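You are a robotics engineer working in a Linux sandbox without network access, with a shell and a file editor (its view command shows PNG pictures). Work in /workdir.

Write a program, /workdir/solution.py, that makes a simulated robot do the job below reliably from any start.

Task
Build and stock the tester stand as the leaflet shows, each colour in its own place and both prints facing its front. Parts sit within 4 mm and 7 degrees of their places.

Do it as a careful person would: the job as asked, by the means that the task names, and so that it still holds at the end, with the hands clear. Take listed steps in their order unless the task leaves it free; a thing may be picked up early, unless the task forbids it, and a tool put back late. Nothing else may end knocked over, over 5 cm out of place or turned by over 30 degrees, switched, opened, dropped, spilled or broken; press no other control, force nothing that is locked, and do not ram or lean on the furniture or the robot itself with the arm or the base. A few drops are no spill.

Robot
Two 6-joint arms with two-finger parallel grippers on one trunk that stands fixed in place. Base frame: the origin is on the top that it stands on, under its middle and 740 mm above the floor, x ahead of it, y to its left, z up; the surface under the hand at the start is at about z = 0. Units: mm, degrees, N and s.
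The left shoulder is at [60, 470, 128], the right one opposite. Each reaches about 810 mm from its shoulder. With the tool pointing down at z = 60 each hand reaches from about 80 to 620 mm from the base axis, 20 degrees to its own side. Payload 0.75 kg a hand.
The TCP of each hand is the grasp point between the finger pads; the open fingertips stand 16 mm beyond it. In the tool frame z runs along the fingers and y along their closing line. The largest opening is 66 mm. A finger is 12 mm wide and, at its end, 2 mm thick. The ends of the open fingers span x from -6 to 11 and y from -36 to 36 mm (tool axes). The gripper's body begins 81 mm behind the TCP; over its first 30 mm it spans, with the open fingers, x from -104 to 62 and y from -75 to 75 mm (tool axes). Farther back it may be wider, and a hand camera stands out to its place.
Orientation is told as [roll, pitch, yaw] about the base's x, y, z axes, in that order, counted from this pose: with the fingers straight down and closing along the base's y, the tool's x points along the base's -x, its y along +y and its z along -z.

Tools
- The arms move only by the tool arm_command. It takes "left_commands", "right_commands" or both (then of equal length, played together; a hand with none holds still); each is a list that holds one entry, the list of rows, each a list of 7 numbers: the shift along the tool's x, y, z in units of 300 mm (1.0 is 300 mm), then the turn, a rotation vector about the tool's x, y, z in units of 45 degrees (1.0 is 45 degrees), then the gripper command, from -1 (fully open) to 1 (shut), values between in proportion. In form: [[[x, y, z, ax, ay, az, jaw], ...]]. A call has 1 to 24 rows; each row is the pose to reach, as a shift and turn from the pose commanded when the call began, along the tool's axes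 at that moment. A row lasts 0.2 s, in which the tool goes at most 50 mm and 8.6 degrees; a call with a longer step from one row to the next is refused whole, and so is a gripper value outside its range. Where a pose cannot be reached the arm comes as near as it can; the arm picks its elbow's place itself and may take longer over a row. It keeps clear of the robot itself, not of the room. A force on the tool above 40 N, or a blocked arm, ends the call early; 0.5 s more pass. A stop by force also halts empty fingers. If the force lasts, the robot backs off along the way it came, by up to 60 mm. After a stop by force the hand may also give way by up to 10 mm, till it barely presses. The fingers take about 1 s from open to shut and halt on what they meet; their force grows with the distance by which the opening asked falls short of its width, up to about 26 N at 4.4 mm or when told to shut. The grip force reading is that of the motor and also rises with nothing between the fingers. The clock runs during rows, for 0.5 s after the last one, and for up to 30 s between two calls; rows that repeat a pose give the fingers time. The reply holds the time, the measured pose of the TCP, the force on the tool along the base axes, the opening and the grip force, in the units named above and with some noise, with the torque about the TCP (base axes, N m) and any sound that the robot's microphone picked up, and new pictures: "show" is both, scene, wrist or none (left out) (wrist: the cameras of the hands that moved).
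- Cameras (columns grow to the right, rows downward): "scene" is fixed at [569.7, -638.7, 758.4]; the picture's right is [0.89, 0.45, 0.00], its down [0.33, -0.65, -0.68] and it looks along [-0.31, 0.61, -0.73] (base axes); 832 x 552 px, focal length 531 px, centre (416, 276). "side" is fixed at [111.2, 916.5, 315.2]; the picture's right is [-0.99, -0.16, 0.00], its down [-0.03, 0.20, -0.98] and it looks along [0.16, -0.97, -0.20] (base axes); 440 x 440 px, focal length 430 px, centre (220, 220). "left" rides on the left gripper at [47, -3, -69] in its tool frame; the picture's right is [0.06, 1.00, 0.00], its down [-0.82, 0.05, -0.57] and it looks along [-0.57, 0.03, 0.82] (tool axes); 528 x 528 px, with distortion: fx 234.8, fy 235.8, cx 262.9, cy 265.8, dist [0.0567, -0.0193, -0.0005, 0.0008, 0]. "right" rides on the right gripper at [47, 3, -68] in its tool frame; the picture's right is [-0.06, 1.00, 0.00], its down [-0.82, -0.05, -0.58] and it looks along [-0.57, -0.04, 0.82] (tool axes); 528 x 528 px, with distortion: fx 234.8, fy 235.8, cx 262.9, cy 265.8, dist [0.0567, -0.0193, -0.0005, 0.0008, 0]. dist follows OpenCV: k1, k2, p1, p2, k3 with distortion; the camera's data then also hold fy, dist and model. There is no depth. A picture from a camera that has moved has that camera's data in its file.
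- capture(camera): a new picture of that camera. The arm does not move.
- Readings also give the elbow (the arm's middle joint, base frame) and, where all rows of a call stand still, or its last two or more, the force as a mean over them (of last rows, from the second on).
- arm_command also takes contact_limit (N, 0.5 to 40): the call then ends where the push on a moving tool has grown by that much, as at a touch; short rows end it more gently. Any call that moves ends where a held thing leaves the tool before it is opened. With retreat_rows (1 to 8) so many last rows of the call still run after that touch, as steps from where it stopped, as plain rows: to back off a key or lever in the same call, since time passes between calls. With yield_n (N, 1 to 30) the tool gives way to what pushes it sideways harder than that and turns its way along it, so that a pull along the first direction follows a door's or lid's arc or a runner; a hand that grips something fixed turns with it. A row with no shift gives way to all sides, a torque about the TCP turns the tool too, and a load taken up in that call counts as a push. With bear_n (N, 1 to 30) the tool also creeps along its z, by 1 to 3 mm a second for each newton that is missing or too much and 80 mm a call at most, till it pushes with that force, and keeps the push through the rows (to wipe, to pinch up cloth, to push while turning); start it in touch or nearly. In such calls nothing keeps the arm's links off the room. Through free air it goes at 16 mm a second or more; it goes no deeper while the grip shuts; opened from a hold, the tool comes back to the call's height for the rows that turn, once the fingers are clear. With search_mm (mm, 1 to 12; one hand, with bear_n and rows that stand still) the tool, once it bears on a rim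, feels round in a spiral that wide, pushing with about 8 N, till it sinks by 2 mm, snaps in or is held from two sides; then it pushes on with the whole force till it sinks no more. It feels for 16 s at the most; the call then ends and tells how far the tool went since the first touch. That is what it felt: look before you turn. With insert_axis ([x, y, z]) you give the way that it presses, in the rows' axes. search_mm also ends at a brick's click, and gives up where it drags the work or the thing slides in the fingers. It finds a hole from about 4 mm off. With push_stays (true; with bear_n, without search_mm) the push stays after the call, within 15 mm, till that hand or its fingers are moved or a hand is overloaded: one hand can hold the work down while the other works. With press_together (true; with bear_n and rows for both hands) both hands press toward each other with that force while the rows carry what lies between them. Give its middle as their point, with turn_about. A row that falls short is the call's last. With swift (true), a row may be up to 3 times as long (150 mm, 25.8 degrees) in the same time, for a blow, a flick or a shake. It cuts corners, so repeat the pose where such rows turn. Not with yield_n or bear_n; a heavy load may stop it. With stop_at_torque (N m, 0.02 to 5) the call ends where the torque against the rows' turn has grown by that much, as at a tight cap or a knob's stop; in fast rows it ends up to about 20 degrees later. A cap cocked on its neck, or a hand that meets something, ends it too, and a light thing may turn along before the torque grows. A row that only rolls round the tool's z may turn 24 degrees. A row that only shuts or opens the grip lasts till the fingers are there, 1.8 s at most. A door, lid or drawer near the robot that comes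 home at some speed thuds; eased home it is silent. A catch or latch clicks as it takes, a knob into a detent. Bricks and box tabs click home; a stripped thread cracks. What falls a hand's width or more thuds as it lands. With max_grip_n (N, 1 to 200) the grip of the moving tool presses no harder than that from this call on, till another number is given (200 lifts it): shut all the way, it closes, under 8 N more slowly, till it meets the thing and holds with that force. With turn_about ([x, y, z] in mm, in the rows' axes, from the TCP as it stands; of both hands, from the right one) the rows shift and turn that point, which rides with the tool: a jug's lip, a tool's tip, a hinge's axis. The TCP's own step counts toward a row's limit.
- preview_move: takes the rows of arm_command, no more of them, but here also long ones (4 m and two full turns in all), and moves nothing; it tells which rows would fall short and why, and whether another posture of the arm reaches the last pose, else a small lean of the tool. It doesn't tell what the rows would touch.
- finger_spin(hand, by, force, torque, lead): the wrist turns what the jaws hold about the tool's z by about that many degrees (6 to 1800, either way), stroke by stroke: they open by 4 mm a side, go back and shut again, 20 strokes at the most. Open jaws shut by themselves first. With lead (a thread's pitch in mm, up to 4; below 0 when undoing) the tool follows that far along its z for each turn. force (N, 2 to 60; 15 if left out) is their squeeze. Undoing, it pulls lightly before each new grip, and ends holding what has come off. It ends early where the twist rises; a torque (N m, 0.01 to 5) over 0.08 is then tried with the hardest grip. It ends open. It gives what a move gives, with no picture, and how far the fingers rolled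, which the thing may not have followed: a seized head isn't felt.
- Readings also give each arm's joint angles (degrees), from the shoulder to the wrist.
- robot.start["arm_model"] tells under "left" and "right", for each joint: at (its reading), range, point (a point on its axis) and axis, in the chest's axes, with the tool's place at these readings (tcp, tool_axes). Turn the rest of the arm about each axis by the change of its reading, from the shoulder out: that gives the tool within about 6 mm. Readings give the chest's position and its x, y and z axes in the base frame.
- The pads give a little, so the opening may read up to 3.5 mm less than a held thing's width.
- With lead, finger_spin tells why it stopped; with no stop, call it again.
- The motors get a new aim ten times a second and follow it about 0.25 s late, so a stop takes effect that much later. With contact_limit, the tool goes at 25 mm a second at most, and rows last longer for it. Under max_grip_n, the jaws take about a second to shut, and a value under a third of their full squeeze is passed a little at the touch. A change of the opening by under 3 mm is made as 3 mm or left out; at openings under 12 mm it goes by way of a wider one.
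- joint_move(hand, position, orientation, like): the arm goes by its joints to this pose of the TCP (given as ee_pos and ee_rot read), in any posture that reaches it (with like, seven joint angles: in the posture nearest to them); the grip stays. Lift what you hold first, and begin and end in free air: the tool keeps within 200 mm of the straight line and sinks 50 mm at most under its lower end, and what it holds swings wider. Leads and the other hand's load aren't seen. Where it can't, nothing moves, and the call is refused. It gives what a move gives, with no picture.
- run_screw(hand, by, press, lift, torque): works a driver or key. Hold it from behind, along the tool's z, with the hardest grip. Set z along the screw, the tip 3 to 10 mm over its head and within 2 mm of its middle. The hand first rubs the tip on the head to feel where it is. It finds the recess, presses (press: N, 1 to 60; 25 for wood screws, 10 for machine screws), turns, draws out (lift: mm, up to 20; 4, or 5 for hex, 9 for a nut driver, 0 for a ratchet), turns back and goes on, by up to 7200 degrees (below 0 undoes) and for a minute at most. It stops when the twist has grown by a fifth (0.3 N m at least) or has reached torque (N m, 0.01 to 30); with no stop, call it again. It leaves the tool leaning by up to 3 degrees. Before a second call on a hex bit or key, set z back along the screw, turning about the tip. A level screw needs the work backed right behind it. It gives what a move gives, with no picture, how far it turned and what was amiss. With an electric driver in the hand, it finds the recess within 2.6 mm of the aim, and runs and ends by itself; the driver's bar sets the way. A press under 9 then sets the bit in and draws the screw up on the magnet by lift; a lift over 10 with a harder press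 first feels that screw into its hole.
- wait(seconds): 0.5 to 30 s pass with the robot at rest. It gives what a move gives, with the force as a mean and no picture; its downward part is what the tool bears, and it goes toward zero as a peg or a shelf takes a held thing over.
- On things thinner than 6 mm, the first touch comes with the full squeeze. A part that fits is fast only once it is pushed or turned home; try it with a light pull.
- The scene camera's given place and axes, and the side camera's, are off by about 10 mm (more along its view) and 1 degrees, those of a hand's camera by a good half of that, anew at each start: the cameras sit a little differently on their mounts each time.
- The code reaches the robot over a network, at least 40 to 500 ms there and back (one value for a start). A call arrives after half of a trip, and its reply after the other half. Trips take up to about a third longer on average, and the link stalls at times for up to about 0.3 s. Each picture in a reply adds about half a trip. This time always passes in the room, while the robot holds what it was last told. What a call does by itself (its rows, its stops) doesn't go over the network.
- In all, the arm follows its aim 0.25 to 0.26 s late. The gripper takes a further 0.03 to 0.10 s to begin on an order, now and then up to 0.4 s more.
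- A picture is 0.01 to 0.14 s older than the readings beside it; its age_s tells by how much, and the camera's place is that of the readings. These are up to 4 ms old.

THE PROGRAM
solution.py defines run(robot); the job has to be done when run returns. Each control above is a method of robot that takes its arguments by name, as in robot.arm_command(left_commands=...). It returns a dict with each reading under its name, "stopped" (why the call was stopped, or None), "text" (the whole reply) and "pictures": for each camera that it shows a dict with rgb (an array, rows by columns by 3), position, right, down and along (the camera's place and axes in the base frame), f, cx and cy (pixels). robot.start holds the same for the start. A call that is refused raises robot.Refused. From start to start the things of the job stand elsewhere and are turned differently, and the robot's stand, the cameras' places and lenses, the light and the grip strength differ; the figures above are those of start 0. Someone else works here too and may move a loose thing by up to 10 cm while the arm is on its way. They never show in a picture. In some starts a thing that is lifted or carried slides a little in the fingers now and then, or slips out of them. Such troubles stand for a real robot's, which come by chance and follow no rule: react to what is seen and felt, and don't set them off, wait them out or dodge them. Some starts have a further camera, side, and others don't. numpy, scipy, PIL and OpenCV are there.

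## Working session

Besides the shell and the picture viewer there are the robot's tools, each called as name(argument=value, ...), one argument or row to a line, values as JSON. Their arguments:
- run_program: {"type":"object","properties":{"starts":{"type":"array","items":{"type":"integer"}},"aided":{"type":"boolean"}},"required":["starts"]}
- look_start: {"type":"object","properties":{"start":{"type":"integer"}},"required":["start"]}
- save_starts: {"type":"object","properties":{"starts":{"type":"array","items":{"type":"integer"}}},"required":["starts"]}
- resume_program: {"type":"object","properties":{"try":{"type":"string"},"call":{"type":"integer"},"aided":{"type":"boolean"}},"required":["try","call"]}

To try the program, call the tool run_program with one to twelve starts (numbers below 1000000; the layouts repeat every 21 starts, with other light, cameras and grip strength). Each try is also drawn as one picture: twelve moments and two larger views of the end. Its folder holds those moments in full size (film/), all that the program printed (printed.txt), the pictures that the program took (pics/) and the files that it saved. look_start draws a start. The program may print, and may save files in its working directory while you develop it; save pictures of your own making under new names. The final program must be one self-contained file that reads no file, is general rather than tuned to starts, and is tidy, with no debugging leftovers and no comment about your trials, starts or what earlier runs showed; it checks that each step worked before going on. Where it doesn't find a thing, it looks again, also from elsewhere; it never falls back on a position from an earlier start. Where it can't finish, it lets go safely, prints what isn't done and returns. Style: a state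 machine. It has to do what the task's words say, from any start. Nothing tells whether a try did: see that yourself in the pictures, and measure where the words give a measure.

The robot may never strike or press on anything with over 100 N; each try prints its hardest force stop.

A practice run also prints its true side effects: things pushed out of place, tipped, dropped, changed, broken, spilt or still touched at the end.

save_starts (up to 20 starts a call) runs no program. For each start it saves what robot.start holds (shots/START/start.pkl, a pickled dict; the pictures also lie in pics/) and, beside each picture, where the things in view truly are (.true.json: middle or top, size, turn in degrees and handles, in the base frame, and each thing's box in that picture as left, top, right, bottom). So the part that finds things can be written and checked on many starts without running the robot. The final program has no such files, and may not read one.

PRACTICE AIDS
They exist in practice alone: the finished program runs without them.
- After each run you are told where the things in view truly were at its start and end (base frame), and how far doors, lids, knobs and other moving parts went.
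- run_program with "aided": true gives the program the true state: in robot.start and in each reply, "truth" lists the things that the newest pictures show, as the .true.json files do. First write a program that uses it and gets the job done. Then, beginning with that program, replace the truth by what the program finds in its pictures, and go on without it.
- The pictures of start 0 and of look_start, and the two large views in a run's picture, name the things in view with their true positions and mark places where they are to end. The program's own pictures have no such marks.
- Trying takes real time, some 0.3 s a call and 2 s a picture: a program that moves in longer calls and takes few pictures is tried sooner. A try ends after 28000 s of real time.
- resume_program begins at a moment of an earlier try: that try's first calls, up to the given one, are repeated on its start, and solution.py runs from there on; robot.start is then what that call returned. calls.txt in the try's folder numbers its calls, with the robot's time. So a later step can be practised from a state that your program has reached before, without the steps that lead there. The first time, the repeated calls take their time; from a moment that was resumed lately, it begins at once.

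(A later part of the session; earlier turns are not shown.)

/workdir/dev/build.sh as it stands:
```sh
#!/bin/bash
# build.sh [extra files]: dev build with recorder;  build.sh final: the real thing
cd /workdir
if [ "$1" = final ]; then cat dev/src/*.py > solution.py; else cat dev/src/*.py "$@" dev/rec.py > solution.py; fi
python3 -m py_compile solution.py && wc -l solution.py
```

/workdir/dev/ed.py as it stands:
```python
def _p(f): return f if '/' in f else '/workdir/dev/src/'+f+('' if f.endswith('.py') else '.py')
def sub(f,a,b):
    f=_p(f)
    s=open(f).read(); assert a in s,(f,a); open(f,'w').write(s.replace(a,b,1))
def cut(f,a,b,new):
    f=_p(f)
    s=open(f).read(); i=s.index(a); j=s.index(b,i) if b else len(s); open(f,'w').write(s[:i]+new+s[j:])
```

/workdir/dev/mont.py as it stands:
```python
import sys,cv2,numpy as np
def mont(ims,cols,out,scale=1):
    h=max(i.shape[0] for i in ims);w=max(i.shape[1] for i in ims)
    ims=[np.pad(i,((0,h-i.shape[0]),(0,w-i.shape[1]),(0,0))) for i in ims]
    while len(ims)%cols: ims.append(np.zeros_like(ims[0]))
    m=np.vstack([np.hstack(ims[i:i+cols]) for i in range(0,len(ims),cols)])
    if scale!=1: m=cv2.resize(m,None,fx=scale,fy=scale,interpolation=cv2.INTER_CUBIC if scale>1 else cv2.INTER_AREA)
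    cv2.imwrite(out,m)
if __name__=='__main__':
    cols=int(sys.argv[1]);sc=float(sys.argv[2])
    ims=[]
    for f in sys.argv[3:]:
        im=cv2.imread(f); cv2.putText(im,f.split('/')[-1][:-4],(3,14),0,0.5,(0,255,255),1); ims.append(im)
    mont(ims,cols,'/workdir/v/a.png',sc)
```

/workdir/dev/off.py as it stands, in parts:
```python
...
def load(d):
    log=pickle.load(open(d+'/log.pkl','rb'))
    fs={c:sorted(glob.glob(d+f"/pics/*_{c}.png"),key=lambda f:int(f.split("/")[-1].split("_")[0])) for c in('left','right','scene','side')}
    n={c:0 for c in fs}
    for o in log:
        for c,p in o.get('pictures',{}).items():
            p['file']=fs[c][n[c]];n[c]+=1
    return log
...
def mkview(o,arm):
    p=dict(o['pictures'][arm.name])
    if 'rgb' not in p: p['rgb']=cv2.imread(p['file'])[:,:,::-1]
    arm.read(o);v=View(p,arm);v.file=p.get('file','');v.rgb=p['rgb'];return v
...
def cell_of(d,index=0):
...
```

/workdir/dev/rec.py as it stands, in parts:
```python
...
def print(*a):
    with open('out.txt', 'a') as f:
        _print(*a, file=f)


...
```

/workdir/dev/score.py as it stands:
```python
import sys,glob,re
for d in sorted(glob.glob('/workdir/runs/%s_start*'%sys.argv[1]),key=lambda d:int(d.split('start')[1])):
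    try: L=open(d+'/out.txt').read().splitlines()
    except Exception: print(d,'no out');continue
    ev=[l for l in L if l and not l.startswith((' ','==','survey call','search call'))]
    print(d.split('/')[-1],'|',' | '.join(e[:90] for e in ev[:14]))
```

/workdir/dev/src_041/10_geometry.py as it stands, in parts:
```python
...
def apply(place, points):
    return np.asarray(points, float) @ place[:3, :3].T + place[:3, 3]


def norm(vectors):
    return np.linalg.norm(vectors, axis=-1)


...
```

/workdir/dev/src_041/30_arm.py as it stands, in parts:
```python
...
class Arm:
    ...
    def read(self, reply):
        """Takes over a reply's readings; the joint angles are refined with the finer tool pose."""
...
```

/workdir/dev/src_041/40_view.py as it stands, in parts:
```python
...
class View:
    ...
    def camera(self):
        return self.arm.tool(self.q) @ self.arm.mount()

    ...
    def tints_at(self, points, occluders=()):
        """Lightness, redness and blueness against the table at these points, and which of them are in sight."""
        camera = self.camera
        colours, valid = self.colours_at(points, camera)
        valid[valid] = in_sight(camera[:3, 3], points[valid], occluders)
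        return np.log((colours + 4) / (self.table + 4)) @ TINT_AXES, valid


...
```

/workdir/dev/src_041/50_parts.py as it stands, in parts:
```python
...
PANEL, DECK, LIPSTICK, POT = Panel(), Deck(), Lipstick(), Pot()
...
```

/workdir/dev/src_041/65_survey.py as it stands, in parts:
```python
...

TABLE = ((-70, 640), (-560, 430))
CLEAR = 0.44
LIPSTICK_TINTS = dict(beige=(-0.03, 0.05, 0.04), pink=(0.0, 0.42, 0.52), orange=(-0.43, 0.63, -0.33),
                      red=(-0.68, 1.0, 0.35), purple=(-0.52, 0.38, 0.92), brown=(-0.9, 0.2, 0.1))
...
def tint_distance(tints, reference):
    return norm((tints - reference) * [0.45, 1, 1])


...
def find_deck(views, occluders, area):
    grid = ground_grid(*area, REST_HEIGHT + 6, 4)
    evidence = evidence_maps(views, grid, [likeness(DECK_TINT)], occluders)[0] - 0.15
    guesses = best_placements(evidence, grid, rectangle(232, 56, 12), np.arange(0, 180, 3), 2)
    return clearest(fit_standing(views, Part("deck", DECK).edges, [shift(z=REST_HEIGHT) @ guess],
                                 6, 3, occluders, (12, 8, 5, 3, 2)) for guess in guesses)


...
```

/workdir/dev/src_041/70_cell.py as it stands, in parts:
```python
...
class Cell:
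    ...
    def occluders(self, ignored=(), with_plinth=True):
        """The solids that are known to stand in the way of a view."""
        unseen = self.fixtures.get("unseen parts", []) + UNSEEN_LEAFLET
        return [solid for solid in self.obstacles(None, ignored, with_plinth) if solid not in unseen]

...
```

View /workdir/runs/041_start194/film.png

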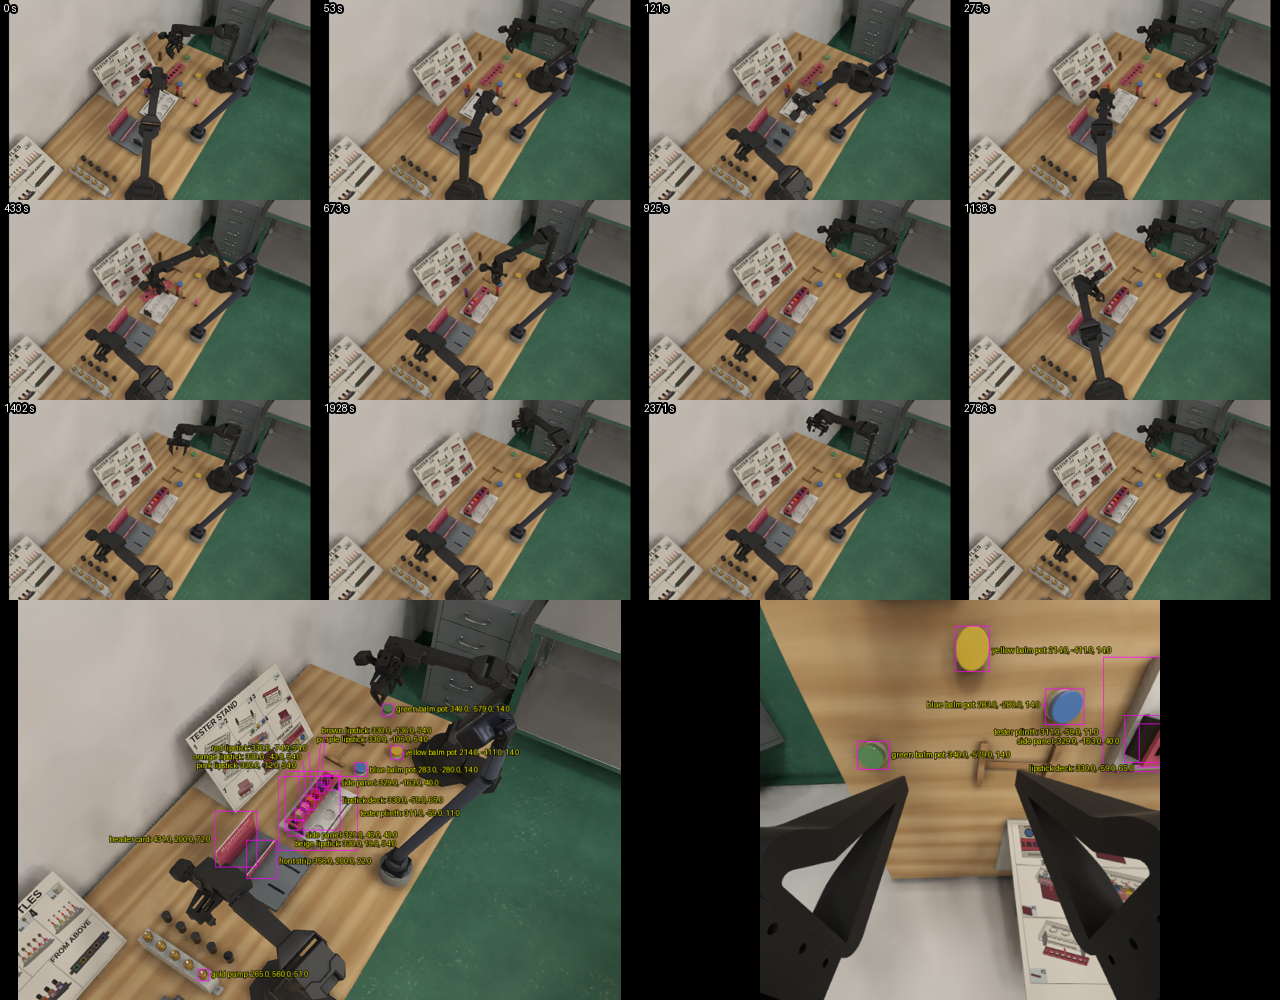

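```bash
cd /workdir && cat dev/src/67_fallen.py; grep -n "def free_spots" -A32 dev/src/80_transfer.py; cat dev/off.py | head -80
```

```text
# ---------------------------------------------------------------- finding a part that lies anyhow

def colour_zones(part):
    """The part's pieces of one colour each, with the judge of that colour."""
    kind = part.kind
    if kind is LIPSTICK:
        return [([block(19, 19, 0, 18)], darkness()), ([block(19, 19, 20, 74)], cap_likeness(part.colour))]
    if kind is POT:
        return [([block(40, 40, 15, 28, is_round=True)], likeness(POT_TINTS[part.colour], 0.25)),
                ([block(40, 40, 0, 14, is_round=True)], likeness(PAPER_TINT, 0.25))]
    if isinstance(kind, Card):
        return [(kind.solids, lambda tints: np.maximum(likeness(PAPER_TINT)(tints), likeness(PRINT_TINT, 0.3)(tints)))]
    return [(kind.solids, darkness() if kind is PANEL else likeness(DECK_TINT, 0.25))]


def probes(solids, others):
    """Points just inside and just outside the edges of these solids, with weights for and against their colour."""
    def along_edges(solid, grow):
        half = np.maximum(solid.half + grow, 0.1)
        points = Solid(np.eye(4), half).surface(max(solid.half.max() / 5, 7))
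        points = points[np.isclose(abs(points), half).sum(1) > 1]
        if solid.is_round:
            points[:, :2] *= half[0] / norm(points[:, :2])[:, None]
        return apply(solid.place, points)

    inside, outside = (np.vstack([along_edges(solid, grow) for solid in solids]) for grow in (-3, 4))
    outside = outside[np.min([solid.distance(outside) for solid in others], 0) > 3]
    weights = np.r_[np.full(len(inside), 1 / len(inside)), np.full(len(outside), -1 / len(outside))]
    return np.vstack([inside, outside]), weights


def about(centre, rotations, positions):
    """Poses that have these rotations and put the centre at these positions."""
    poses = np.tile(np.eye(4), (len(positions), 1, 1))
    poses[:, :3, :3] = rotations
    poses[:, :3, 3] = positions - rotations @ centre
    return poses


class ColourVolume:
    """Where in space the views show a part's colours."""

    def __init__(self, views, part, occluders, area):
        self.part, self.zones, self.size = part, colour_zones(part), part.kind.size
        self.voxel = max(3.0, self.size / 20)
        self.grid = np.array([ground_grid(*area, z, self.voxel)
                              for z in np.arange(0, min(2 * self.size + 50, 170), self.voxel)])
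        self.evidence = evidence_maps(views, self.grid, [judge for _, judge in self.zones],
                                      [solid.at(shift(z=-4)) for solid in occluders])
        self.probes = [probes(solids, part.kind.solids) for solids, _ in self.zones]
        self.random = np.random.default_rng(0)

    def merits(self, poses):
        """For each pose, from 0 to 1, how well the part fills its colours there and no more than these."""
        result = 1.0
        for evidence, (points, weights) in zip(self.evidence, self.probes):
            voxels = (poses[:, :3, :3] @ points.T + (poses[:, :3, 3] - self.grid[0, 0, 0])[..., None]) / self.voxel
            filling = map_coordinates(evidence, np.moveaxis(voxels, 1, 0)[::-1], order=1) @ weights
            result = result * np.maximum(filling, 0.01)
        return result ** (1 / len(self.zones))

    def climbed(self, poses, mm):
        """The poses, each bettered by a few random steps of about this length."""
        centre = self.part.kind.solids[0].place[:3, 3]
        for _ in range(3):
            trials = np.repeat(poses, 12, 0)
            steps = self.random.normal(size=(2, len(trials), 3)) * mm * (np.arange(len(trials)) % 12 > 0)[:, None]
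            trials = about(centre, Rotation.from_rotvec(steps[0] / self.size).as_matrix() @ trials[:, :3, :3],
                           trials[:, :3, :3] @ centre + trials[:, :3, 3] + steps[1])
            poses = trials[self.merits(trials).reshape(-1, 12).argmax(1) + 12 * np.arange(len(poses))]
        return poses

    def likely_poses(self, count):
        """The best poses that differ clearly from each other."""
        kind, evidence = self.part.kind, self.evidence[0]
        chances = (evidence - gaussian_filter(evidence, 0.6 * self.size / self.voxel)).clip(0).ravel() ** 2 + 1e-12
        positions = self.grid.reshape(-1, 3)[self.random.choice(len(chances), 12000, p=chances / chances.sum())]
        angles = self.random.uniform(-180, 180, (len(positions), 3))
        angles[::2, :2] = np.round(angles[::2, :2] / 90) * 90
        rotations = Rotation.from_euler("xyz", angles, degrees=True).as_matrix()
        poses = about(self.zones[0][0][0].place[:3, 3], rotations, positions)
        for kept, mm in ((400, 0.15 * self.size), (150, 4), (60, 2), (60, 1)):
            poses = self.climbed(poses[np.argsort(-self.merits(poses))[:kept]], mm)
        distinct = []
        for place in poses[np.argsort(-self.merits(poses))]:
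            skins = [apply(inv(other) @ place, kind.skin) for other in distinct]
            if all(np.min([solid.distance(skin) for solid in kind.solids], 0).max() > 6 + self.size / 12
                   for skin in skins):
                distinct.append(place)
        return distinct[:count]


def fit_jointly(views, part, guess, covariance, occluders):
    """Fits the part to several views at once. Returns its place and how clearly it shows there."""
    sights = [(view, view.camera) for view in views]
    place = match_in_views(sights, part.edges, guess, covariance, (8, 5, 4, 3, 3), occluders).place
    return place, np.mean([match_edges(view, camera, part.edges, place, leeway(camera, place, 0.5, 0.5, (1, 0.25)),
                                       (3, 2), occluders).clarity for view, camera in sights])


def flattened(part, place):
    """The part at this place, turned about its middle till its lowest face is level."""
    axis = abs(place[2, :3]).argmax()
    normal, centre = place[:3, axis] * np.sign(place[2, axis]), part.kind.solids[0].place[:3, 3]
    righting = Rotation.align_vectors([UP], [normal])[0].as_matrix()
    return about(centre, righting @ place[:3, :3], apply(place, [centre]))[0]


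def laid_flat(part, place, supports):
    """The part's pose if it rests with a face on the table or on the support under it; None if it is far from that."""
    if abs(place[2, :3]).max() < np.cos(15 * DEG):
        return None
    flat = flattened(part, place)
    points = apply(flat, part.kind.skin)
    bottom = points[:, 2].min()
    tops = [(solid, solid.place[2, 3] + solid.half[2]) for solid in supports if solid.place[2, 2] > 0.999]
    level = max([0] + [top for solid, top in tops
                       if top < bottom + 8 and (solid.distance(points * [1, 1, 0] + (top - 1) * UP) < 0).mean() > 0.02])
    return shift(z=level - bottom) @ flat if bottom < level + 6 else None


def fit_lying(views, part, guess, occluders):
    """Fits a part that may lie flat or be propped on something. Returns its place and how clearly it shows there."""
    views = best_views(views, part.edges, guess, occluders, 5)
    if len(views) < 2:
        return guess, 0.0
    body = part.kind.solids[0]
    if part.kind is DECK and guess[2, 2] < 0:
        guess = guess @ body.place @ turn(x=180) @ inv(body.place)
    if part.kind is POT:
        guess = guess @ turn(z=np.arctan2(guess[2, 1], guess[2, 0]) / DEG)
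    levers = np.maximum(np.roll(body.half, 1), np.roll(body.half, 2))
    place, clarity = fit_jointly(views, part, guess, moved(spread(4, 300 / levers), body.place), occluders)
    flat = laid_flat(part, place, occluders)
    if flat is not None:
        level = moved(spread((3, 3, 0.02), (0.01, 0.01, 4)), body.place @ pose(flat[:3, :3].T))
        flat, flat_clarity = fit_jointly(views, part, flat, level, occluders)
        if flat_clarity > clarity - 0.07:
            return flat, flat_clarity
    return place, clarity - 0.03


def could_rest(part, place, solids):
    """Whether the part would have its lowest end on something broad there, and not be inside something else."""
    points = apply(place, part.kind.skin)
    lowest = points[points[:, 2] < points[:, 2].min() + 3]
    gaps = [lowest[:, 2].min()] + [solid.distance(lowest).min() for solid in solids if solid.half[:2].min() > 5]
    return min(gaps) < 7 and (np.min([solid.distance(points) for solid in solids], 0) < 1.5).mean() < 0.55


def find_lying(views, part, occluders, area):
    """The place of a part that lies anyhow, if both its colours and its edges show there."""
    volume, body = ColourVolume(views, part, occluders, area), part.kind.solids[0]
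    guesses = [guess for guess in volume.likely_poses(8) if could_rest(part, shift(z=-3) @ guess, occluders)
               or could_rest(part, shift(z=4) @ guess, occluders)][:3]
    if part.kind is PANEL and guesses:
        guesses += [guesses[0] @ body.place @ turn(x=angle) @ inv(body.place) for angle in (90, 180, 270)]
    best, most = None, 0.15
    for guess in guesses:
        place, clarity = fit_lying(views, part, guess, occluders)
        merit = volume.merits(volume.climbed(place[None], 0.7))[0] * clarity
        if clarity > CLEAR and merit > most and could_rest(part, place, occluders):
            best, most = place, merit
    return best


def find_lost(views, part, occluders, area):
    """Looks for a part in its slot of the rack or upright on the table or the stand, then lying anyhow."""
    finds = []
    if part.home is not None:
        finds = [clearest([fit_standing(views, part.edges, [part.home], 1.5, 1, occluders, (4, 3, 2))])]
    elif part.kind is POT:
        finds = (find_pot(views, part, occluders, area, levels) for levels in ((0,), (POT_FLOOR, PLINTH_TOP)))
    elif part.kind is LIPSTICK:
        finds = (find_lipstick(views, part, occluders, area, level) for level in (0, PLINTH_TOP, DECK_TOP))
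    for place in finds:
        if place is not None and (place[2, 3] < 5 or could_rest(part, place, occluders)):
            return place
    return find_lying(views, part, occluders, area)
89:def free_spots(cell, part, near):
90-    """Places on the table with room all round for the part, or else the roomiest ones; the nearest first."""
91-    points = ground_grid((80, 441), (-340, 301), 10, 40).reshape(-1, 3)
92-    room = np.min([solid.distance(points) for solid in cell.occluders((part,))], 0)
93-    points = points[room >= min(45 + norm(part.kind.solids[0].half[:2]), np.sort(room)[-8])]
94-    return [planar(*point[:2]) for point in sorted(points, key=lambda point: norm(point - near))]
95-
96-
97-def halfway_stops(cell, part):
98-    """Halfway stops where the part can be left, to be taken up again with another grip or by the other hand.
99-
100-    Each comes with the goal that follows it and with what the detour costs.
101-    """
102-    seat, spots = cell.plinth @ part.seat, free_spots(cell, part, (part.place[:3, 3] + cell.plinth[:3, 3]) / 2)
103-    slots = [cell.plinth @ other.seat for other in cell.parts
104-             if other.kind is part.kind is PANEL and other is not part and other.socket is None and part.socket is None]
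105-    for stop in spots[:24:2] if part.kind in (POT, LIPSTICK) else slots:
106-        yield stop, seat, 6
107-    if part.place[2, 2] < 0.8 and part.kind in (PANEL, LIPSTICK, POT):
108-        body = part.kind.solids[0]
109-        flat = turn(y=90) if part.kind is POT else flattened(part, part.place)
110-        flat = shift(*body.half[0] * UP - (flat @ body.place)[:3, 3]) @ flat
111-        for spot, yaw in itertools.product(spots[:15:3], range(0, 360, 45)):
112-            for goal in [seat] + slots if part.kind is PANEL else [spot]:
113-                yield spot @ turn(z=yaw) @ flat, goal, 6 if goal is seat else 20
114-
115-
116-def plan_transfer(cell, part):
117-    """The next trip of the part: to its seat, or to a halfway stop if that is much handier."""
118-    best = best_transfer(cell, part, part.place, cell.plinth @ part.seat)
119-    # A lipstick or a pot that lies is better stood up first: the hand that has picked it up sees little of the stand.
120-    least = best.cost + 30 * (part.kind in (LIPSTICK, POT) and part.place[2, 2] < 0.5)
121-    for stop, goal, penalty in halfway_stops(cell, part) if least > 14 else ():
import sys,pickle,glob,json,time,types
sys.path.insert(0,'/workdir/dev')
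exec(''.join(open(f).read() for f in sorted(glob.glob('/workdir/dev/src/*.py'))))
from mont import mont
np.set_printoptions(suppress=True,linewidth=220,precision=2)
def load(d):
    log=pickle.load(open(d+'/log.pkl','rb'))
    fs={c:sorted(glob.glob(d+f"/pics/*_{c}.png"),key=lambda f:int(f.split("/")[-1].split("_")[0])) for c in('left','right','scene','side')}
    n={c:0 for c in fs}
    for o in log:
        for c,p in o.get('pictures',{}).items():
            p['file']=fs[c][n[c]];n[c]+=1
    return log
def mkarms(start): 
    r=types.SimpleNamespace(start=start);return [Arm(r,'left'),Arm(r,'right')]
def mkview(o,arm):
    p=dict(o['pictures'][arm.name])
    if 'rgb' not in p: p['rgb']=cv2.imread(p['file'])[:,:,::-1]
    arm.read(o);v=View(p,arm);v.file=p.get('file','');v.rgb=p['rgb'];return v
def draw(v,items=(),scale=1,gain=1.0,mask=False):
    im=cv2.convertScaleAbs(np.ascontiguousarray(v.rgb[:,:,::-1]),alpha=gain)
    if mask: im[cv2.morphologyEx(v.usable,cv2.MORPH_GRADIENT,np.ones((2,2),'u1'))>0]=(255,255,0)
    im=cv2.resize(im,None,fx=scale,fy=scale,interpolation=cv2.INTER_CUBIC)
    for model,place,*rest in items:
        cam=rest[0] if rest else v.camera
        e=model(apply(inv(place),cam[:3,3]))
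        for u in v.project(apply(inv(cam)@place,e[:,:3])):
            u=((u+.5)*scale-.5).round().astype(int)
            if 0<=u[0]<im.shape[1] and 0<=u[1]<im.shape[0]: im[u[1]:u[1]+1+(scale>1),u[0]:u[0]+1+(scale>1)]=(0,255,0)
    cv2.putText(im,getattr(v,'file','')[-13:-4],(3,14),0,0.5,(0,255,255),1)
    return im
def tw(T): return untwist(T)/np.repeat([1,DEG],3)
def mounted(start):
    arms=mkarms(start)
    for a in arms: a.rough_mount=find_mount(mkview(start,a))
    return arms
def truth(o,name): return [t for t in o['truth'] if t['name']==name]
class EndOfLog(Exception): pass
class Replay:
    Refused=RuntimeError
    def __init__(s,d,quiet=False): s.log=load(d);s.i=0;s.start=s._get(0);s.quiet=quiet
    def _get(s,i):
        o=dict(s.log[i]);o['pictures']={c:dict(p,rgb=cv2.imread(p['file'])[:,:,::-1]) for c,p in o['pictures'].items()};return o
    def __getattr__(s,name):
        def call(**kw):
            s.i+=1
            if s.i>=len(s.log): raise EndOfLog()
            if s.log[s.i]['call']!=name or s.log[s.i]['args'].get('show')!=kw.get('show'): raise EndOfLog('diverged at %d'%s.i)
            return s._get(s.i)
        return call
def calibrated(d):
    log=load(d);notes=pickle.load(open(d+'/notes.pkl','rb'));arms=mkarms(log[0]);n=[n for n in notes if n['kind']=='cal'][-1]
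    for a,c,m in zip(arms,n['cals'],n['mounts']): a.calibration=np.r_[c,np.zeros(21-len(c))];a.rough_mount=m
    return log,arms,n['plinth'],notes
def tagged(log,arms,*tags): return [mkview(o,a) for o in log if o['tag'] in tags for a in arms if a.name in o['pictures']]
def rectify(v,plane,xr,yr,s=5,cam=None,tick=10,gamma=1):
    cam=v.camera if cam is None else cam
    x,y=np.meshgrid(np.arange(xr[0],xr[1],1/s),np.arange(yr[1],yr[0],-1/s))
    u=v.project(apply(inv(cam)@plane,np.stack([x,y,0*x],-1))).astype('f4')
    im=cv2.remap(np.ascontiguousarray(v.rgb[:,:,::-1]),u,None,cv2.INTER_CUBIC);im=(255*(im/255.)**gamma).astype('u1')
    for a in range(-300,300,tick):
        if xr[0]<a<xr[1]:
            c=int(round((a-xr[0])*s));im[::6,c]=(0,255,0);cv2.putText(im,str(a),(c+1,10),0,.35,(0,255,255))
        if yr[0]<a<yr[1]:
            r=int(round((yr[1]-a)*s));im[r,::6]=(0,255,0);cv2.putText(im,str(a),(1,r-1),0,.35,(0,255,255))
    return im
XZ=turn(x=90);YZ=turn(z=90)@turn(x=90)

def kind_of(name):
    return PANEL if 'panel' in name else DECK if 'deck' in name else LIPSTICK if 'lipstick' in name else POT if 'pot' in name else HEADER if 'header' in name else STRIP
def part_of(name,place=None): return Part(name,kind_of(name),place,name.split()[0])
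def noted(d,*kinds):
    log,arms,pl,notes=calibrated(d);T=[n['T'] for n in notes if n['kind']=='T']
    for n in notes:
        if n['kind'] in kinds:
            a=arms[n['arm']=='right'];n['T']=T and T[0];n['run']=d
            yield n,(lambda a=a,n=n:mkview(log[n['at']],a)),a
def tplace(t): return planar(t['centre'][0],t['centre'][1],t['yaw'],t['foot_top_z'][0])
exec(open('/workdir/dev/truthy.py').read())
def surveyed(d,tags=('survey','leaflet','cal')):
```

```bash
cd /workdir && sed -n 80,140p dev/off.py; ls shots | tr '\n' ' '; python3 - <<'E'
import json,glob,collections
import numpy as np
R=collections.defaultdict(list)
for f in glob.glob('/workdir/shots/*/pics/*.true.json'):
    j=json.load(open(f))
    things=j if isinstance(j,list) else j.get('things',j)
    for t in things:
        if 'centre' in t:
            k=t['name'].split()[-1]
            R[k].append(t['centre'][:2])
for k,v in R.items():
    v=np.array(v);print(k,len(v),v.min(0),v.max(0))
E
```

```text
def surveyed(d,tags=('survey','leaflet','cal')):
    log,arms,pl,notes=calibrated(d)
    things=[t for o in log if o['tag'] in ('survey','leaflet','cal','start',None) for t in o.get('truth',[])]
    T=pl@inv(tplace([t for t in things if t['name']=='tester plinth'][0]))
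    c=types.SimpleNamespace(plinth=pl);from_truth(c,things,T)
    c.T=T;c.leaflet=[t for t in things if t['name']=='leaflet'][:1];c.arms=arms
    return tagged(log,arms,*tags),c
def cell_of(d,index=0):
    log,arms,pl,notes=calibrated(d);c=Cell(types.SimpleNamespace(start=log[0]));c.arms=arms;c.plinth=pl
    m=[n for n in notes if n['kind']=='map'][index];c.parts=kit(list(LIPSTICK_TINTS),list(POT_TINTS))
    for p in c.parts: p.place=m['places'][p.name]
    first=[n for n in notes if n['kind']=='map'][0]['places']
    del c.fixtures['unseen parts']
    v=[mkview(o,a) for o in log if o['tag']=='read_leaflet' for a in arms if a.name in o['pictures']][-1]
    c.fixtures['leaflet']=[s.at(levelled(find_leaflet(v).place)) for s in LEAFLET_SOLIDS]
    c.fixtures['rest']=[s.at(first['lipstick deck']) for s in REST_SOLIDS]
    c.fixtures['rack']=[RACK_BLOCK.at(first['first side panel']@inv(RACK_PLACES['first side panel']))]
    for a in arms: a.read(log[m['at']])
    return c,log,notes
def aims_of(log,a):
    """commanded joint aims after each call"""
    T=None;out={}
    for i,o in enumerate(log):
        k=o['args']
        if o['call']=='joint_move' and k['hand']==a.name:
            T=pose(Rotation.from_euler('xyz',k['orientation'],degrees=True).as_matrix()@TOOL_DOWN,k['position'])
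        elif a.name+'_commands' in k:
            T=T@twist(np.array(k[a.name+'_commands'][0][-1][:6])*np.repeat([300,45*DEG],3))
            if o['stopped']: a.read(o);T=a.chain.forward(a.q)
        else: continue
        out[i]=a.chain.inverse(T)
    return out
0 1 10 11 12 13 14 15 16 17 18 19 2 20 21 22 23 24 25 3 4 5 6 7 8 9 plinth 104 [161. -66.] [363. 106.]
panel 208 [166. 160.] [266. 340.]
card 104 [331. 200.] [431. 300.]
strip 104 [256. 200.] [356. 300.]
deck 104 [ 339. -333.] [ 468. -141.]
lipstick 624 [   0. -468.] [583. 190.]
pot 312 [ -21. -526.] [584.  60.]
rest 68 [ 339. -330.] [ 466. -190.]
pump 8 [407. 560.] [409. 610.]
leaflet 28 [527. -37.] [631.  52.]
```

View /workdir/start0/pics/000_scene.png

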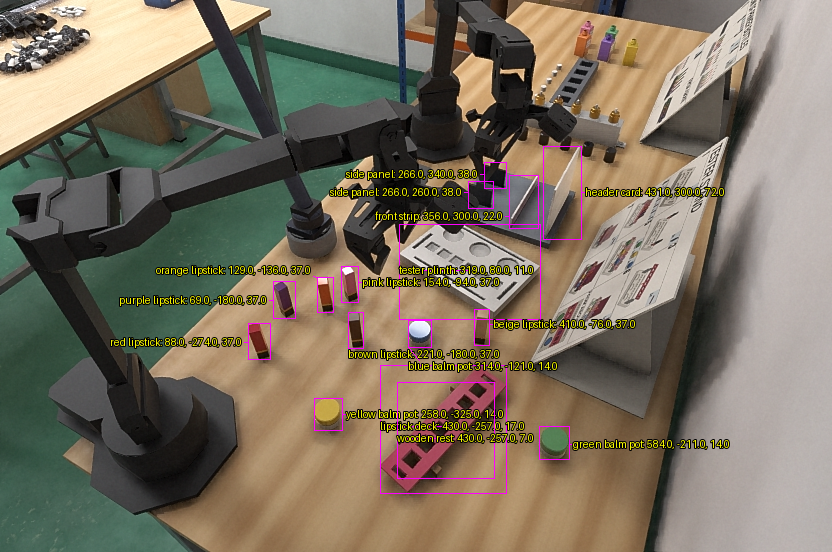

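```bash
cd /workdir && cat dev/t_lips.py; nproc; ls -d runs/0{38,39,40}_* | wc -l; ls runs/040_start172
```

```text
exec(open('/workdir/dev/off.py').read())
_fs=fit_standing;N=[0]
def fit_standing(*a,**k): N[0]+=1;r=_fs(*a,**k);N.append(r[1]);return r
def one(d):
    c,log,notes=cell_of(d);arms=c.arms
    views=[mkview(o,a) for o in log if o['tag'] in('calibrate','read_leaflet','survey') for a in arms if a.name in o['pictures']][:34]
    lips=sorted([p for p in c.parts if p.kind is LIPSTICK],key=lambda p:p.colour=='beige');true=[p.place for p in lips];out=[]
    for p in lips: p.place=None
    for p,t in zip(lips,true):
        N[0]=0;p.place=find_lipstick(views,p,c.occluders(),TABLE)
        out.append('%s:%d/%.2f/%s'%(p.colour[:3],N[0],N[-1],'NONE' if p.place is None else round(norm(p.place[:2,3]-t[:2,3]))))
    print(d[5:],*out,flush=True)
for d in sys.argv[1:]:
    try: one(d)
    except Exception as e: print(d,repr(e))
2
36
calls.txt
film
film.png
log.pkl
notes.pkl
out.txt
pics
printed.txt
solution.py
```

```bash
cd /workdir && cat > dev/t_wide.py <<'E'
exec(open('/workdir/dev/off.py').read())
WIDE=((-110,700),(-660,430))
_fs=fit_standing;N=[0]
def fit_standing(*a,**k): N[0]+=1;r=_fs(*a,**k);N.append(r[1]);return r
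def one(d):
    c,log,notes=cell_of(d);arms=c.arms
    views=[mkview(o,a) for o in log if o['tag'] in('calibrate','read_leaflet','survey') for a in arms if a.name in o['pictures']][:34]
    ps=sorted([p for p in c.parts if p.kind in (LIPSTICK,POT)],key=lambda p:(p.kind is LIPSTICK,p.colour=='beige'));true=[p.place for p in ps];out=[]
    for p in ps: p.place=None
    deck=[p for p in c.parts if p.kind is DECK][0];t=deck.place;deck.place=None;rest=c.fixtures.pop('rest')
    deck.place=find_deck(views,c.occluders(),WIDE);c.fixtures['rest']=rest
    out.append('deck:%s'%('NONE' if deck.place is None else round(norm(deck.place[:2,3]-t[:2,3]))))
    for p,t in zip(ps,true):
        N[0]=0;p.place=(find_pot if p.kind is POT else find_lipstick)(views,p,c.occluders(),WIDE)
        out.append('%s:%d/%s'%(p.colour[:3],N[0],'NONE' if p.place is None else round(norm(p.place[:2,3]-t[:2,3]))))
    print(d[5:],*out,flush=True)
for d in sys.argv[1:]:
    try: one(d)
    except Exception as e: print(d,repr(e))
E
export OMP_NUM_THREADS=1 OPENBLAS_NUM_THREADS=1; (time python3 dev/t_wide.py runs/039_* > /tmp/w1.txt) 2>&1 | grep real & python3 dev/t_wide.py runs/040_* > /tmp/w2.txt; wait; cat /tmp/w1.txt /tmp/w2.txt
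```

```text
real	7m5.786s
039_start160 deck:0 gre:2/0 yel:1/0 blu:1/0 pin:1/1 ora:1/0 red:1/0 pur:1/0 bro:1/0 bei:1/0
039_start161 deck:0 gre:2/0 yel:1/0 blu:1/0 pin:1/0 ora:1/0 red:1/0 pur:1/0 bro:1/1 bei:1/2
039_start162 deck:0 gre:2/0 yel:1/0 blu:1/0 pin:1/0 ora:1/0 red:1/0 pur:1/0 bro:1/0 bei:1/0
039_start163 deck:0 gre:2/0 yel:1/0 blu:1/0 pin:1/0 ora:1/1 red:1/0 pur:1/0 bro:1/1 bei:1/0
039_start164 deck:0 gre:2/0 yel:1/0 blu:1/0 pin:1/0 ora:1/0 red:1/0 pur:1/0 bro:1/0 bei:1/0
039_start165 deck:0 gre:2/0 yel:1/0 blu:1/0 pin:1/0 ora:1/0 red:1/0 pur:1/0 bro:1/0 bei:1/0
039_start166 deck:0 gre:2/0 yel:1/0 blu:1/0 pin:1/0 ora:1/0 red:1/0 pur:1/0 bro:1/0 bei:1/0
039_start167 deck:0 gre:2/0 yel:1/0 blu:1/0 pin:1/0 ora:1/0 red:1/0 pur:1/0 bro:1/0 bei:1/0
039_start168 deck:0 gre:2/0 yel:1/1 blu:1/0 pin:1/0 ora:1/0 red:1/NONE pur:1/0 bro:1/0 bei:1/1
039_start169 deck:0 gre:2/0 yel:1/0 blu:1/0 pin:1/0 ora:1/0 red:1/0 pur:1/0 bro:1/0 bei:1/0
039_start170 deck:0 gre:2/0 yel:1/0 blu:1/0 pin:1/0 ora:1/0 red:1/0 pur:1/0 bro:1/0 bei:1/0
039_start171 deck:0 gre:2/0 yel:1/0 blu:1/0 pin:1/0 ora:1/1 red:1/0 pur:1/0 bro:1/0 bei:1/0
040_start172 deck:0 gre:2/0 yel:1/0 blu:1/0 pin:1/0 ora:1/1 red:1/0 pur:1/0 bro:1/0 bei:1/0
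040_start173 deck:0 gre:2/0 yel:1/0 blu:1/0 pin:1/0 ora:1/0 red:1/0 pur:1/0 bro:1/0 bei:1/0
040_start174 deck:0 gre:2/0 yel:1/0 blu:1/0 pin:1/0 ora:1/0 red:1/0 pur:1/0 bro:1/0 bei:1/0
040_start175 deck:0 gre:2/0 yel:1/0 blu:1/0 pin:1/0 ora:1/0 red:1/0 pur:1/0 bro:1/0 bei:1/0
040_start176 deck:0 gre:2/0 yel:1/0 blu:1/0 pin:1/0 ora:1/0 red:1/0 pur:1/0 bro:1/0 bei:1/0
040_start177 deck:0 gre:2/0 yel:1/0 blu:1/0 pin:1/0 ora:1/0 red:1/0 pur:1/0 bro:1/0 bei:1/0
040_start178 deck:0 gre:2/0 yel:1/0 blu:1/0 pin:1/0 ora:1/0 red:1/0 pur:1/0 bro:1/0 bei:1/0
040_start179 deck:0 gre:2/0 yel:1/0 blu:1/0 pin:1/0 ora:1/0 red:1/1 pur:1/0 bro:1/0 bei:1/0
040_start180 deck:0 gre:2/0 yel:1/0 blu:1/0 pin:1/0 ora:1/0 red:1/0 pur:1/0 bro:1/0 bei:1/0
040_start181 deck:0 gre:2/0 yel:1/0 blu:1/0 pin:1/0 ora:1/0 red:1/0 pur:1/0 bro:1/0 bei:1/0
040_start182 deck:0 gre:2/0 yel:1/0 blu:1/0 pin:1/0 ora:1/0 red:1/0 pur:1/0 bro:1/0 bei:1/0
040_start183 deck:0 gre:2/0 yel:1/0 blu:1/0 pin:1/0 ora:1/0 red:1/0 pur:1/0 bro:2/0 bei:1/0
```

```bash
cd /workdir && cat runs/039_start168/printed.txt; python3 dev/t_lips.py runs/039_start168; cp -r dev/src dev/src_041b; python3 - <<'E'
exec(open('dev/ed.py').read())
sub('65_survey',"TABLE = ((-70, 640), (-560, 430))","TABLE = ((-110, 700), (-660, 430))")
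E
dev/build.sh dev/spy.py
```

```text
calls 614 pictures 142 cpu 221 t 1396.9
039_start168 pin:1/0.62/0 ora:1/0.66/0 red:1/0.64/NONE pur:1/0.67/0 bro:1/0.64/0 bei:1/0.63/1
2790 solution.py
```

```bash
cd /workdir && cat > /tmp/t.py <<'E'
exec(open('/workdir/dev/off.py').read())
d='runs/039_start168'
c,log,notes=cell_of(d);arms=c.arms
views=[mkview(o,a) for o in log if o['tag'] in('calibrate','read_leaflet','survey') for a in arms if a.name in o['pictures']]
print(len(views))
lips=[p for p in c.parts if p.kind is LIPSTICK]
for n in (34,len(views)):
  for p in lips:
    place=p.place;occ=c.occluders((p,))
    points = apply(place, [(x, y, z) for x in (-3, 3) for y in (-3, 3) for z in (42, 52, 62, 70)])
    near = [view for view in views[:n] if norm(view.camera[:3, 3] - points[0]) < 500]
    seen = [tints[valid] for tints, valid in (view.tints_at(points, occ) for view in near) if valid.any()]
    m=np.median(np.vstack(seen),0)
    print(n,p.colour,place[:2,3],len(seen),m,{k:round(float(tint_distance(m,t)),2) for k,t in LIPSTICK_TINTS.items()})
E
python3 /tmp/t.py; grep -i "survey\|not found" runs/039_start168/out.txt | head
```

```text
43
34 beige [408.2  -70.68] 22 [0.07 0.02 0.07] {'beige': 0.06, 'pink': 0.6, 'orange': 0.77, 'red': 1.08, 'purple': 0.96, 'brown': 0.47}
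34 pink [153.01 -92.06] 9 [-0.01  0.41  0.54] {'beige': 0.62, 'pink': 0.02, 'orange': 0.92, 'red': 0.69, 'purple': 0.44, 'brown': 0.63}
34 orange [ 128.56 -134.53] 6 [-0.45  0.59 -0.4 ] {'beige': 0.72, 'pink': 0.95, 'orange': 0.08, 'red': 0.86, 'purple': 1.33, 'brown': 0.66}
34 red [  90.92 -274.05] 2 [-0.77  1.37  0.66] {'beige': 1.49, 'pink': 1.02, 'orange': 1.24, 'red': 0.48, 'purple': 1.03, 'brown': 1.29}
34 purple [  69.76 -179.45] 3 [-0.52  0.35  0.96] {'beige': 0.99, 'pink': 0.51, 'orange': 1.32, 'red': 0.9, 'purple': 0.05, 'brown': 0.89}
34 brown [ 221.21 -176.56] 10 [-0.78  0.19  0.08] {'beige': 0.37, 'pink': 0.61, 'orange': 0.62, 'red': 0.85, 'purple': 0.87, 'brown': 0.06}
43 beige [408.2  -70.68] 25 [0.06 0.02 0.07] {'beige': 0.06, 'pink': 0.6, 'orange': 0.76, 'red': 1.07, 'purple': 0.96, 'brown': 0.47}
43 pink [153.01 -92.06] 14 [0.05 0.41 0.54] {'beige': 0.61, 'pink': 0.03, 'orange': 0.92, 'red': 0.7, 'purple': 0.46, 'brown': 0.64}
43 orange [ 128.56 -134.53] 10 [-0.43  0.59 -0.39] {'beige': 0.71, 'pink': 0.94, 'orange': 0.07, 'red': 0.85, 'purple': 1.33, 'brown': 0.66}
43 red [  90.92 -274.05] 4 [-0.72  1.19  0.54] {'beige': 1.28, 'pink': 0.83, 'orange': 1.04, 'red': 0.27, 'purple': 0.9, 'brown': 1.08}
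43 purple [  69.76 -179.45] 6 [-0.52  0.33  0.89] {'beige': 0.92, 'pink': 0.44, 'orange': 1.25, 'red': 0.86, 'purple': 0.06, 'brown': 0.82}
43 brown [ 221.21 -176.56] 15 [-0.79  0.19  0.09] {'beige': 0.37, 'pink': 0.6, 'orange': 0.63, 'red': 0.85, 'purple': 0.86, 'brown': 0.05}
  cpu survey 38
survey: not found yet: red lipstick
survey call 96 [('fir', 260, 264), ('sec', 259, 344), ('lip', 432, -252), ('bei', 408, -71), ('pin', 153, -92), ('ora', 129, -135), ('red', 91, -274), ('pur', 70, -179), ('bro', 221, -177), ('gre', 584, -203), ('yel', 261, -322), ('blu', 313, -117), ('hea', 425, 306), ('fro', 350, 305)]
```

run_program(
  starts=[194],
)

```text
start 194: the program ran to its end; ended at 1210 s after 497 calls; force stops 0; side effects: none; picture: runs/042_start194/film.png
truly, at the start (base frame, mm): tester plinth middle [311.0, -60.0, 11.0], turned -90.0 degrees; side panel middle [266.0, 240.0, 38.0], turned -90.0 degrees; side panel middle [266.0, 160.0, 38.0], turned -90.0 degrees; header card middle [431.0, 200.0, 72.0], turned -90.0 degrees; front strip middle [356.0, 200.0, 22.0], turned -90.0 degrees; lipstick deck middle [375.0, -333.0, 17.0], turned -95.0 degrees; beige lipstick middle [214.0, -206.0, 37.0], turned -44.0 degrees; pink lipstick middle [114.0, -195.0, 37.0], turned -171.0 degrees; orange lipstick middle [443.0, -135.0, 37.0], turned 106.0 degrees; red lipstick middle [262.0, -207.0, 37.0], turned -162.0 degrees; purple lipstick middle [430.0, -88.0, 37.0], turned 154.0 degrees; brown lipstick middle [533.0, -419.0, 37.0], turned -178.0 degrees; green balm pot middle [364.0, -527.0, 14.0], turned 20.0 degrees; yellow balm pot middle [214.0, -411.0, 14.0], turned -77.0 degrees; blue balm pot middle [283.0, -280.0, 14.0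], turned -173.0 degrees; wooden rest middle [375.0, -333.0, 7.0], turned -95.0 degrees
truly, at the end (base frame, mm): tester plinth middle [311.0, -59.0, 11.0], turned -90.0 degrees; side panel middle [329.0, 44.0, 40.0], turned -90.0 degrees; side panel middle [329.0, -164.0, 40.0], turned 90.0 degrees; header card middle [372.0, -59.0, 74.0], turned -90.0 degrees; front strip middle [243.0, -60.0, 30.0], turned -90.0 degrees; lipstick deck middle [328.0, -59.0, 65.0], turned 90.0 degrees; beige lipstick middle [329.0, 19.0, 54.0], turned 0.0 degrees; pink lipstick middle [328.0, -12.0, 54.0], turned 180.0 degrees; orange lipstick middle [329.0, -43.0, 54.0], turned -180.0 degrees; red lipstick middle [329.0, -74.0, 54.0], turned -90.0 degrees; purple lipstick middle [329.0, -105.0, 54.0], turned -90.0 degrees; brown lipstick middle [328.0, -136.0, 54.0], turned 0.0 degrees; green balm pot middle [272.0, 9.0, 30.0], turned -55.0 degrees; yellow balm pot middle [273.0, -59.0, 30.0], turned 87.0 degrees; blue balm pot middle [273.0, -127.0, 30.0], turned 36.0 degrees; gold pump middle [265.0, 560.0, 51.0], turned -90.0 degrees
calls 498 pictures 129 cpu 134 t 1210.0
```

```bash
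cd /workdir && grep -v "^  " runs/042_start194/out.txt | grep -i "where it was\|search\|found" | head; cat > /tmp/t.py <<'E'
exec(open('/workdir/dev/off.py').read())
R={}
for d in sys.argv[2:]:
  try: c,log,notes=cell_of(d)
  except Exception as e: print(d,repr(e));continue
  arms=c.arms
  views=[mkview(o,a) for o in log if o['tag'] in('calibrate','read_leaflet','survey') for a in arms if a.name in o['pictures']][:31]
  for p in [p for p in c.parts if p.kind is LIPSTICK]:
    place=p.place;occ=c.occluders((p,))
    points = apply(place, [(x, y, z) for x in (-3, 3) for y in (-3, 3) for z in (42, 52, 62, 70)])
    near = [view for view in views if norm(view.camera[:3, 3] - points[0]) < 500]
    seen = [tints[valid] for tints, valid in (view.tints_at(points, occ) for view in near) if valid.any()]
    if seen: R.setdefault(p.colour,[]).append(np.median(np.vstack(seen),0))
pickle.dump(R,open(sys.argv[1],'wb'))
E
export OMP_NUM_THREADS=1 OPENBLAS_NUM_THREADS=1; python3 /tmp/t.py /tmp/r1.pkl runs/039_* runs/037_* & python3 /tmp/t.py /tmp/r2.pkl runs/040_* runs/036_*; wait; python3 - <<'E'
exec(open('/workdir/dev/off.py').read())
a,b=[pickle.load(open(f,'rb')) for f in('/tmp/r1.pkl','/tmp/r2.pkl')]
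for k in a:
    v=np.array(a[k]+b[k]);d=tint_distance(v,LIPSTICK_TINTS[k]);o=np.min([tint_distance(v,t) for n,t in LIPSTICK_TINTS.items() if n!=k],0)
    print(k,len(v),'ref',LIPSTICK_TINTS[k],'med',np.median(v,0),'min',v.min(0),'max',v.max(0),'d top',np.sort(d)[-4:],'margin',np.sort(o-d)[:3])
E
grep -n "def tints_at" -B2 -A14 dev/src/40_view.py
```

```text
beige 32 ref (-0.03, 0.05, 0.04) med [0.07 0.02 0.06] min [-0.18  0.    0.04] max [0.17 0.07 0.09] d top [0.09 0.09 0.1  0.1 ] margin [0.28 0.29 0.39]
pink 32 ref (0.0, 0.42, 0.52) med [0.08 0.4  0.55] min [-0.22  0.38  0.43] max [0.2  0.44 0.6 ] d top [0.1  0.1  0.11 0.13] margin [0.32 0.33 0.35]
orange 32 ref (-0.43, 0.63, -0.33) med [-0.38  0.58 -0.36] min [-0.48  0.54 -0.43] max [-0.29  0.62 -0.17] d top [0.1  0.11 0.11 0.19] margin [0.29 0.46 0.48]
red 32 ref (-0.68, 1.0, 0.35) med [-0.67  1.    0.34] min [-0.77  0.79  0.21] max [-0.54  1.37  0.66] d top [0.21 0.29 0.46 0.48] margin [0.27 0.29 0.4 ]
purple 32 ref (-0.52, 0.38, 0.92) med [-0.51  0.36  0.89] min [-0.72  0.29  0.61] max [-0.37  0.4   0.96] d top [0.17 0.3  0.3  0.33] margin [-0.    0.05  0.06]
brown 32 ref (-0.9, 0.2, 0.1) med [-0.81  0.19  0.04] min [-1.01  0.14 -0.07] max [-0.72  0.23  0.17] d top [0.14 0.16 0.16 0.17] margin [0.23 0.23 0.24]
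77-        return np.median(colours[wooden], 0) if wooden.sum() > 20 else np.array([160.0, 128.0, 90.0])
78-
79:    def tints_at(self, points, occluders=()):
80-        """Lightness, redness and blueness against the table at these points, and which of them are in sight."""
81-        camera = self.camera
82-        colours, valid = self.colours_at(points, camera)
83-        valid[valid] = in_sight(camera[:3, 3], points[valid], occluders)
84-        return np.log((colours + 4) / (self.table + 4)) @ TINT_AXES, valid
85-
86-
87-# ---------------------------------------------------------------- edge models
88-# An edge sample is a row: point, tangent, the way into the surface, colour contrast, weight.
89-
90-WHITE, RED, BLUISH = (0.0, 0.2, 0.8), (0.7, -0.7, 0.0), (-0.8, 0.0, 0.8)
91-DARK, BRIGHT, ANY = (-0.4, -0.4, -0.2), (0.2, 0.4, 0.4), (0.0, 0.0, 0.0)
92-
93-
```

```bash
cd /workdir && cat runs/042_start194/printed.txt; grep -n -i "green\|survey" runs/042_start194/out.txt | cut -c1-260 | head -20; grep -c "" runs/041_start194/calls.txt; python3 dev/score.py 042
```

```text
calls 498 pictures 129 cpu 134 t 1210.0
2:  cpu survey 42
3:survey call 72 [('fir', 267, 157), ('sec', 268, 237), ('lip', 368, -338), ('bei', 209, -208), ('pin', 110, -195), ('ora', 439, -141), ('red', 258, -210), ('pur', 426, -92), ('bro', 524, -426), ('gre', 355, -531), ('yel', 206, -414), ('blu', 278, -284), ('hea
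134:== green balm pot right cost 0.1 tilt 0 [ 0.  0. 15.] seat call 361
984
042_start194 | The tester stand is built and stocked.
```

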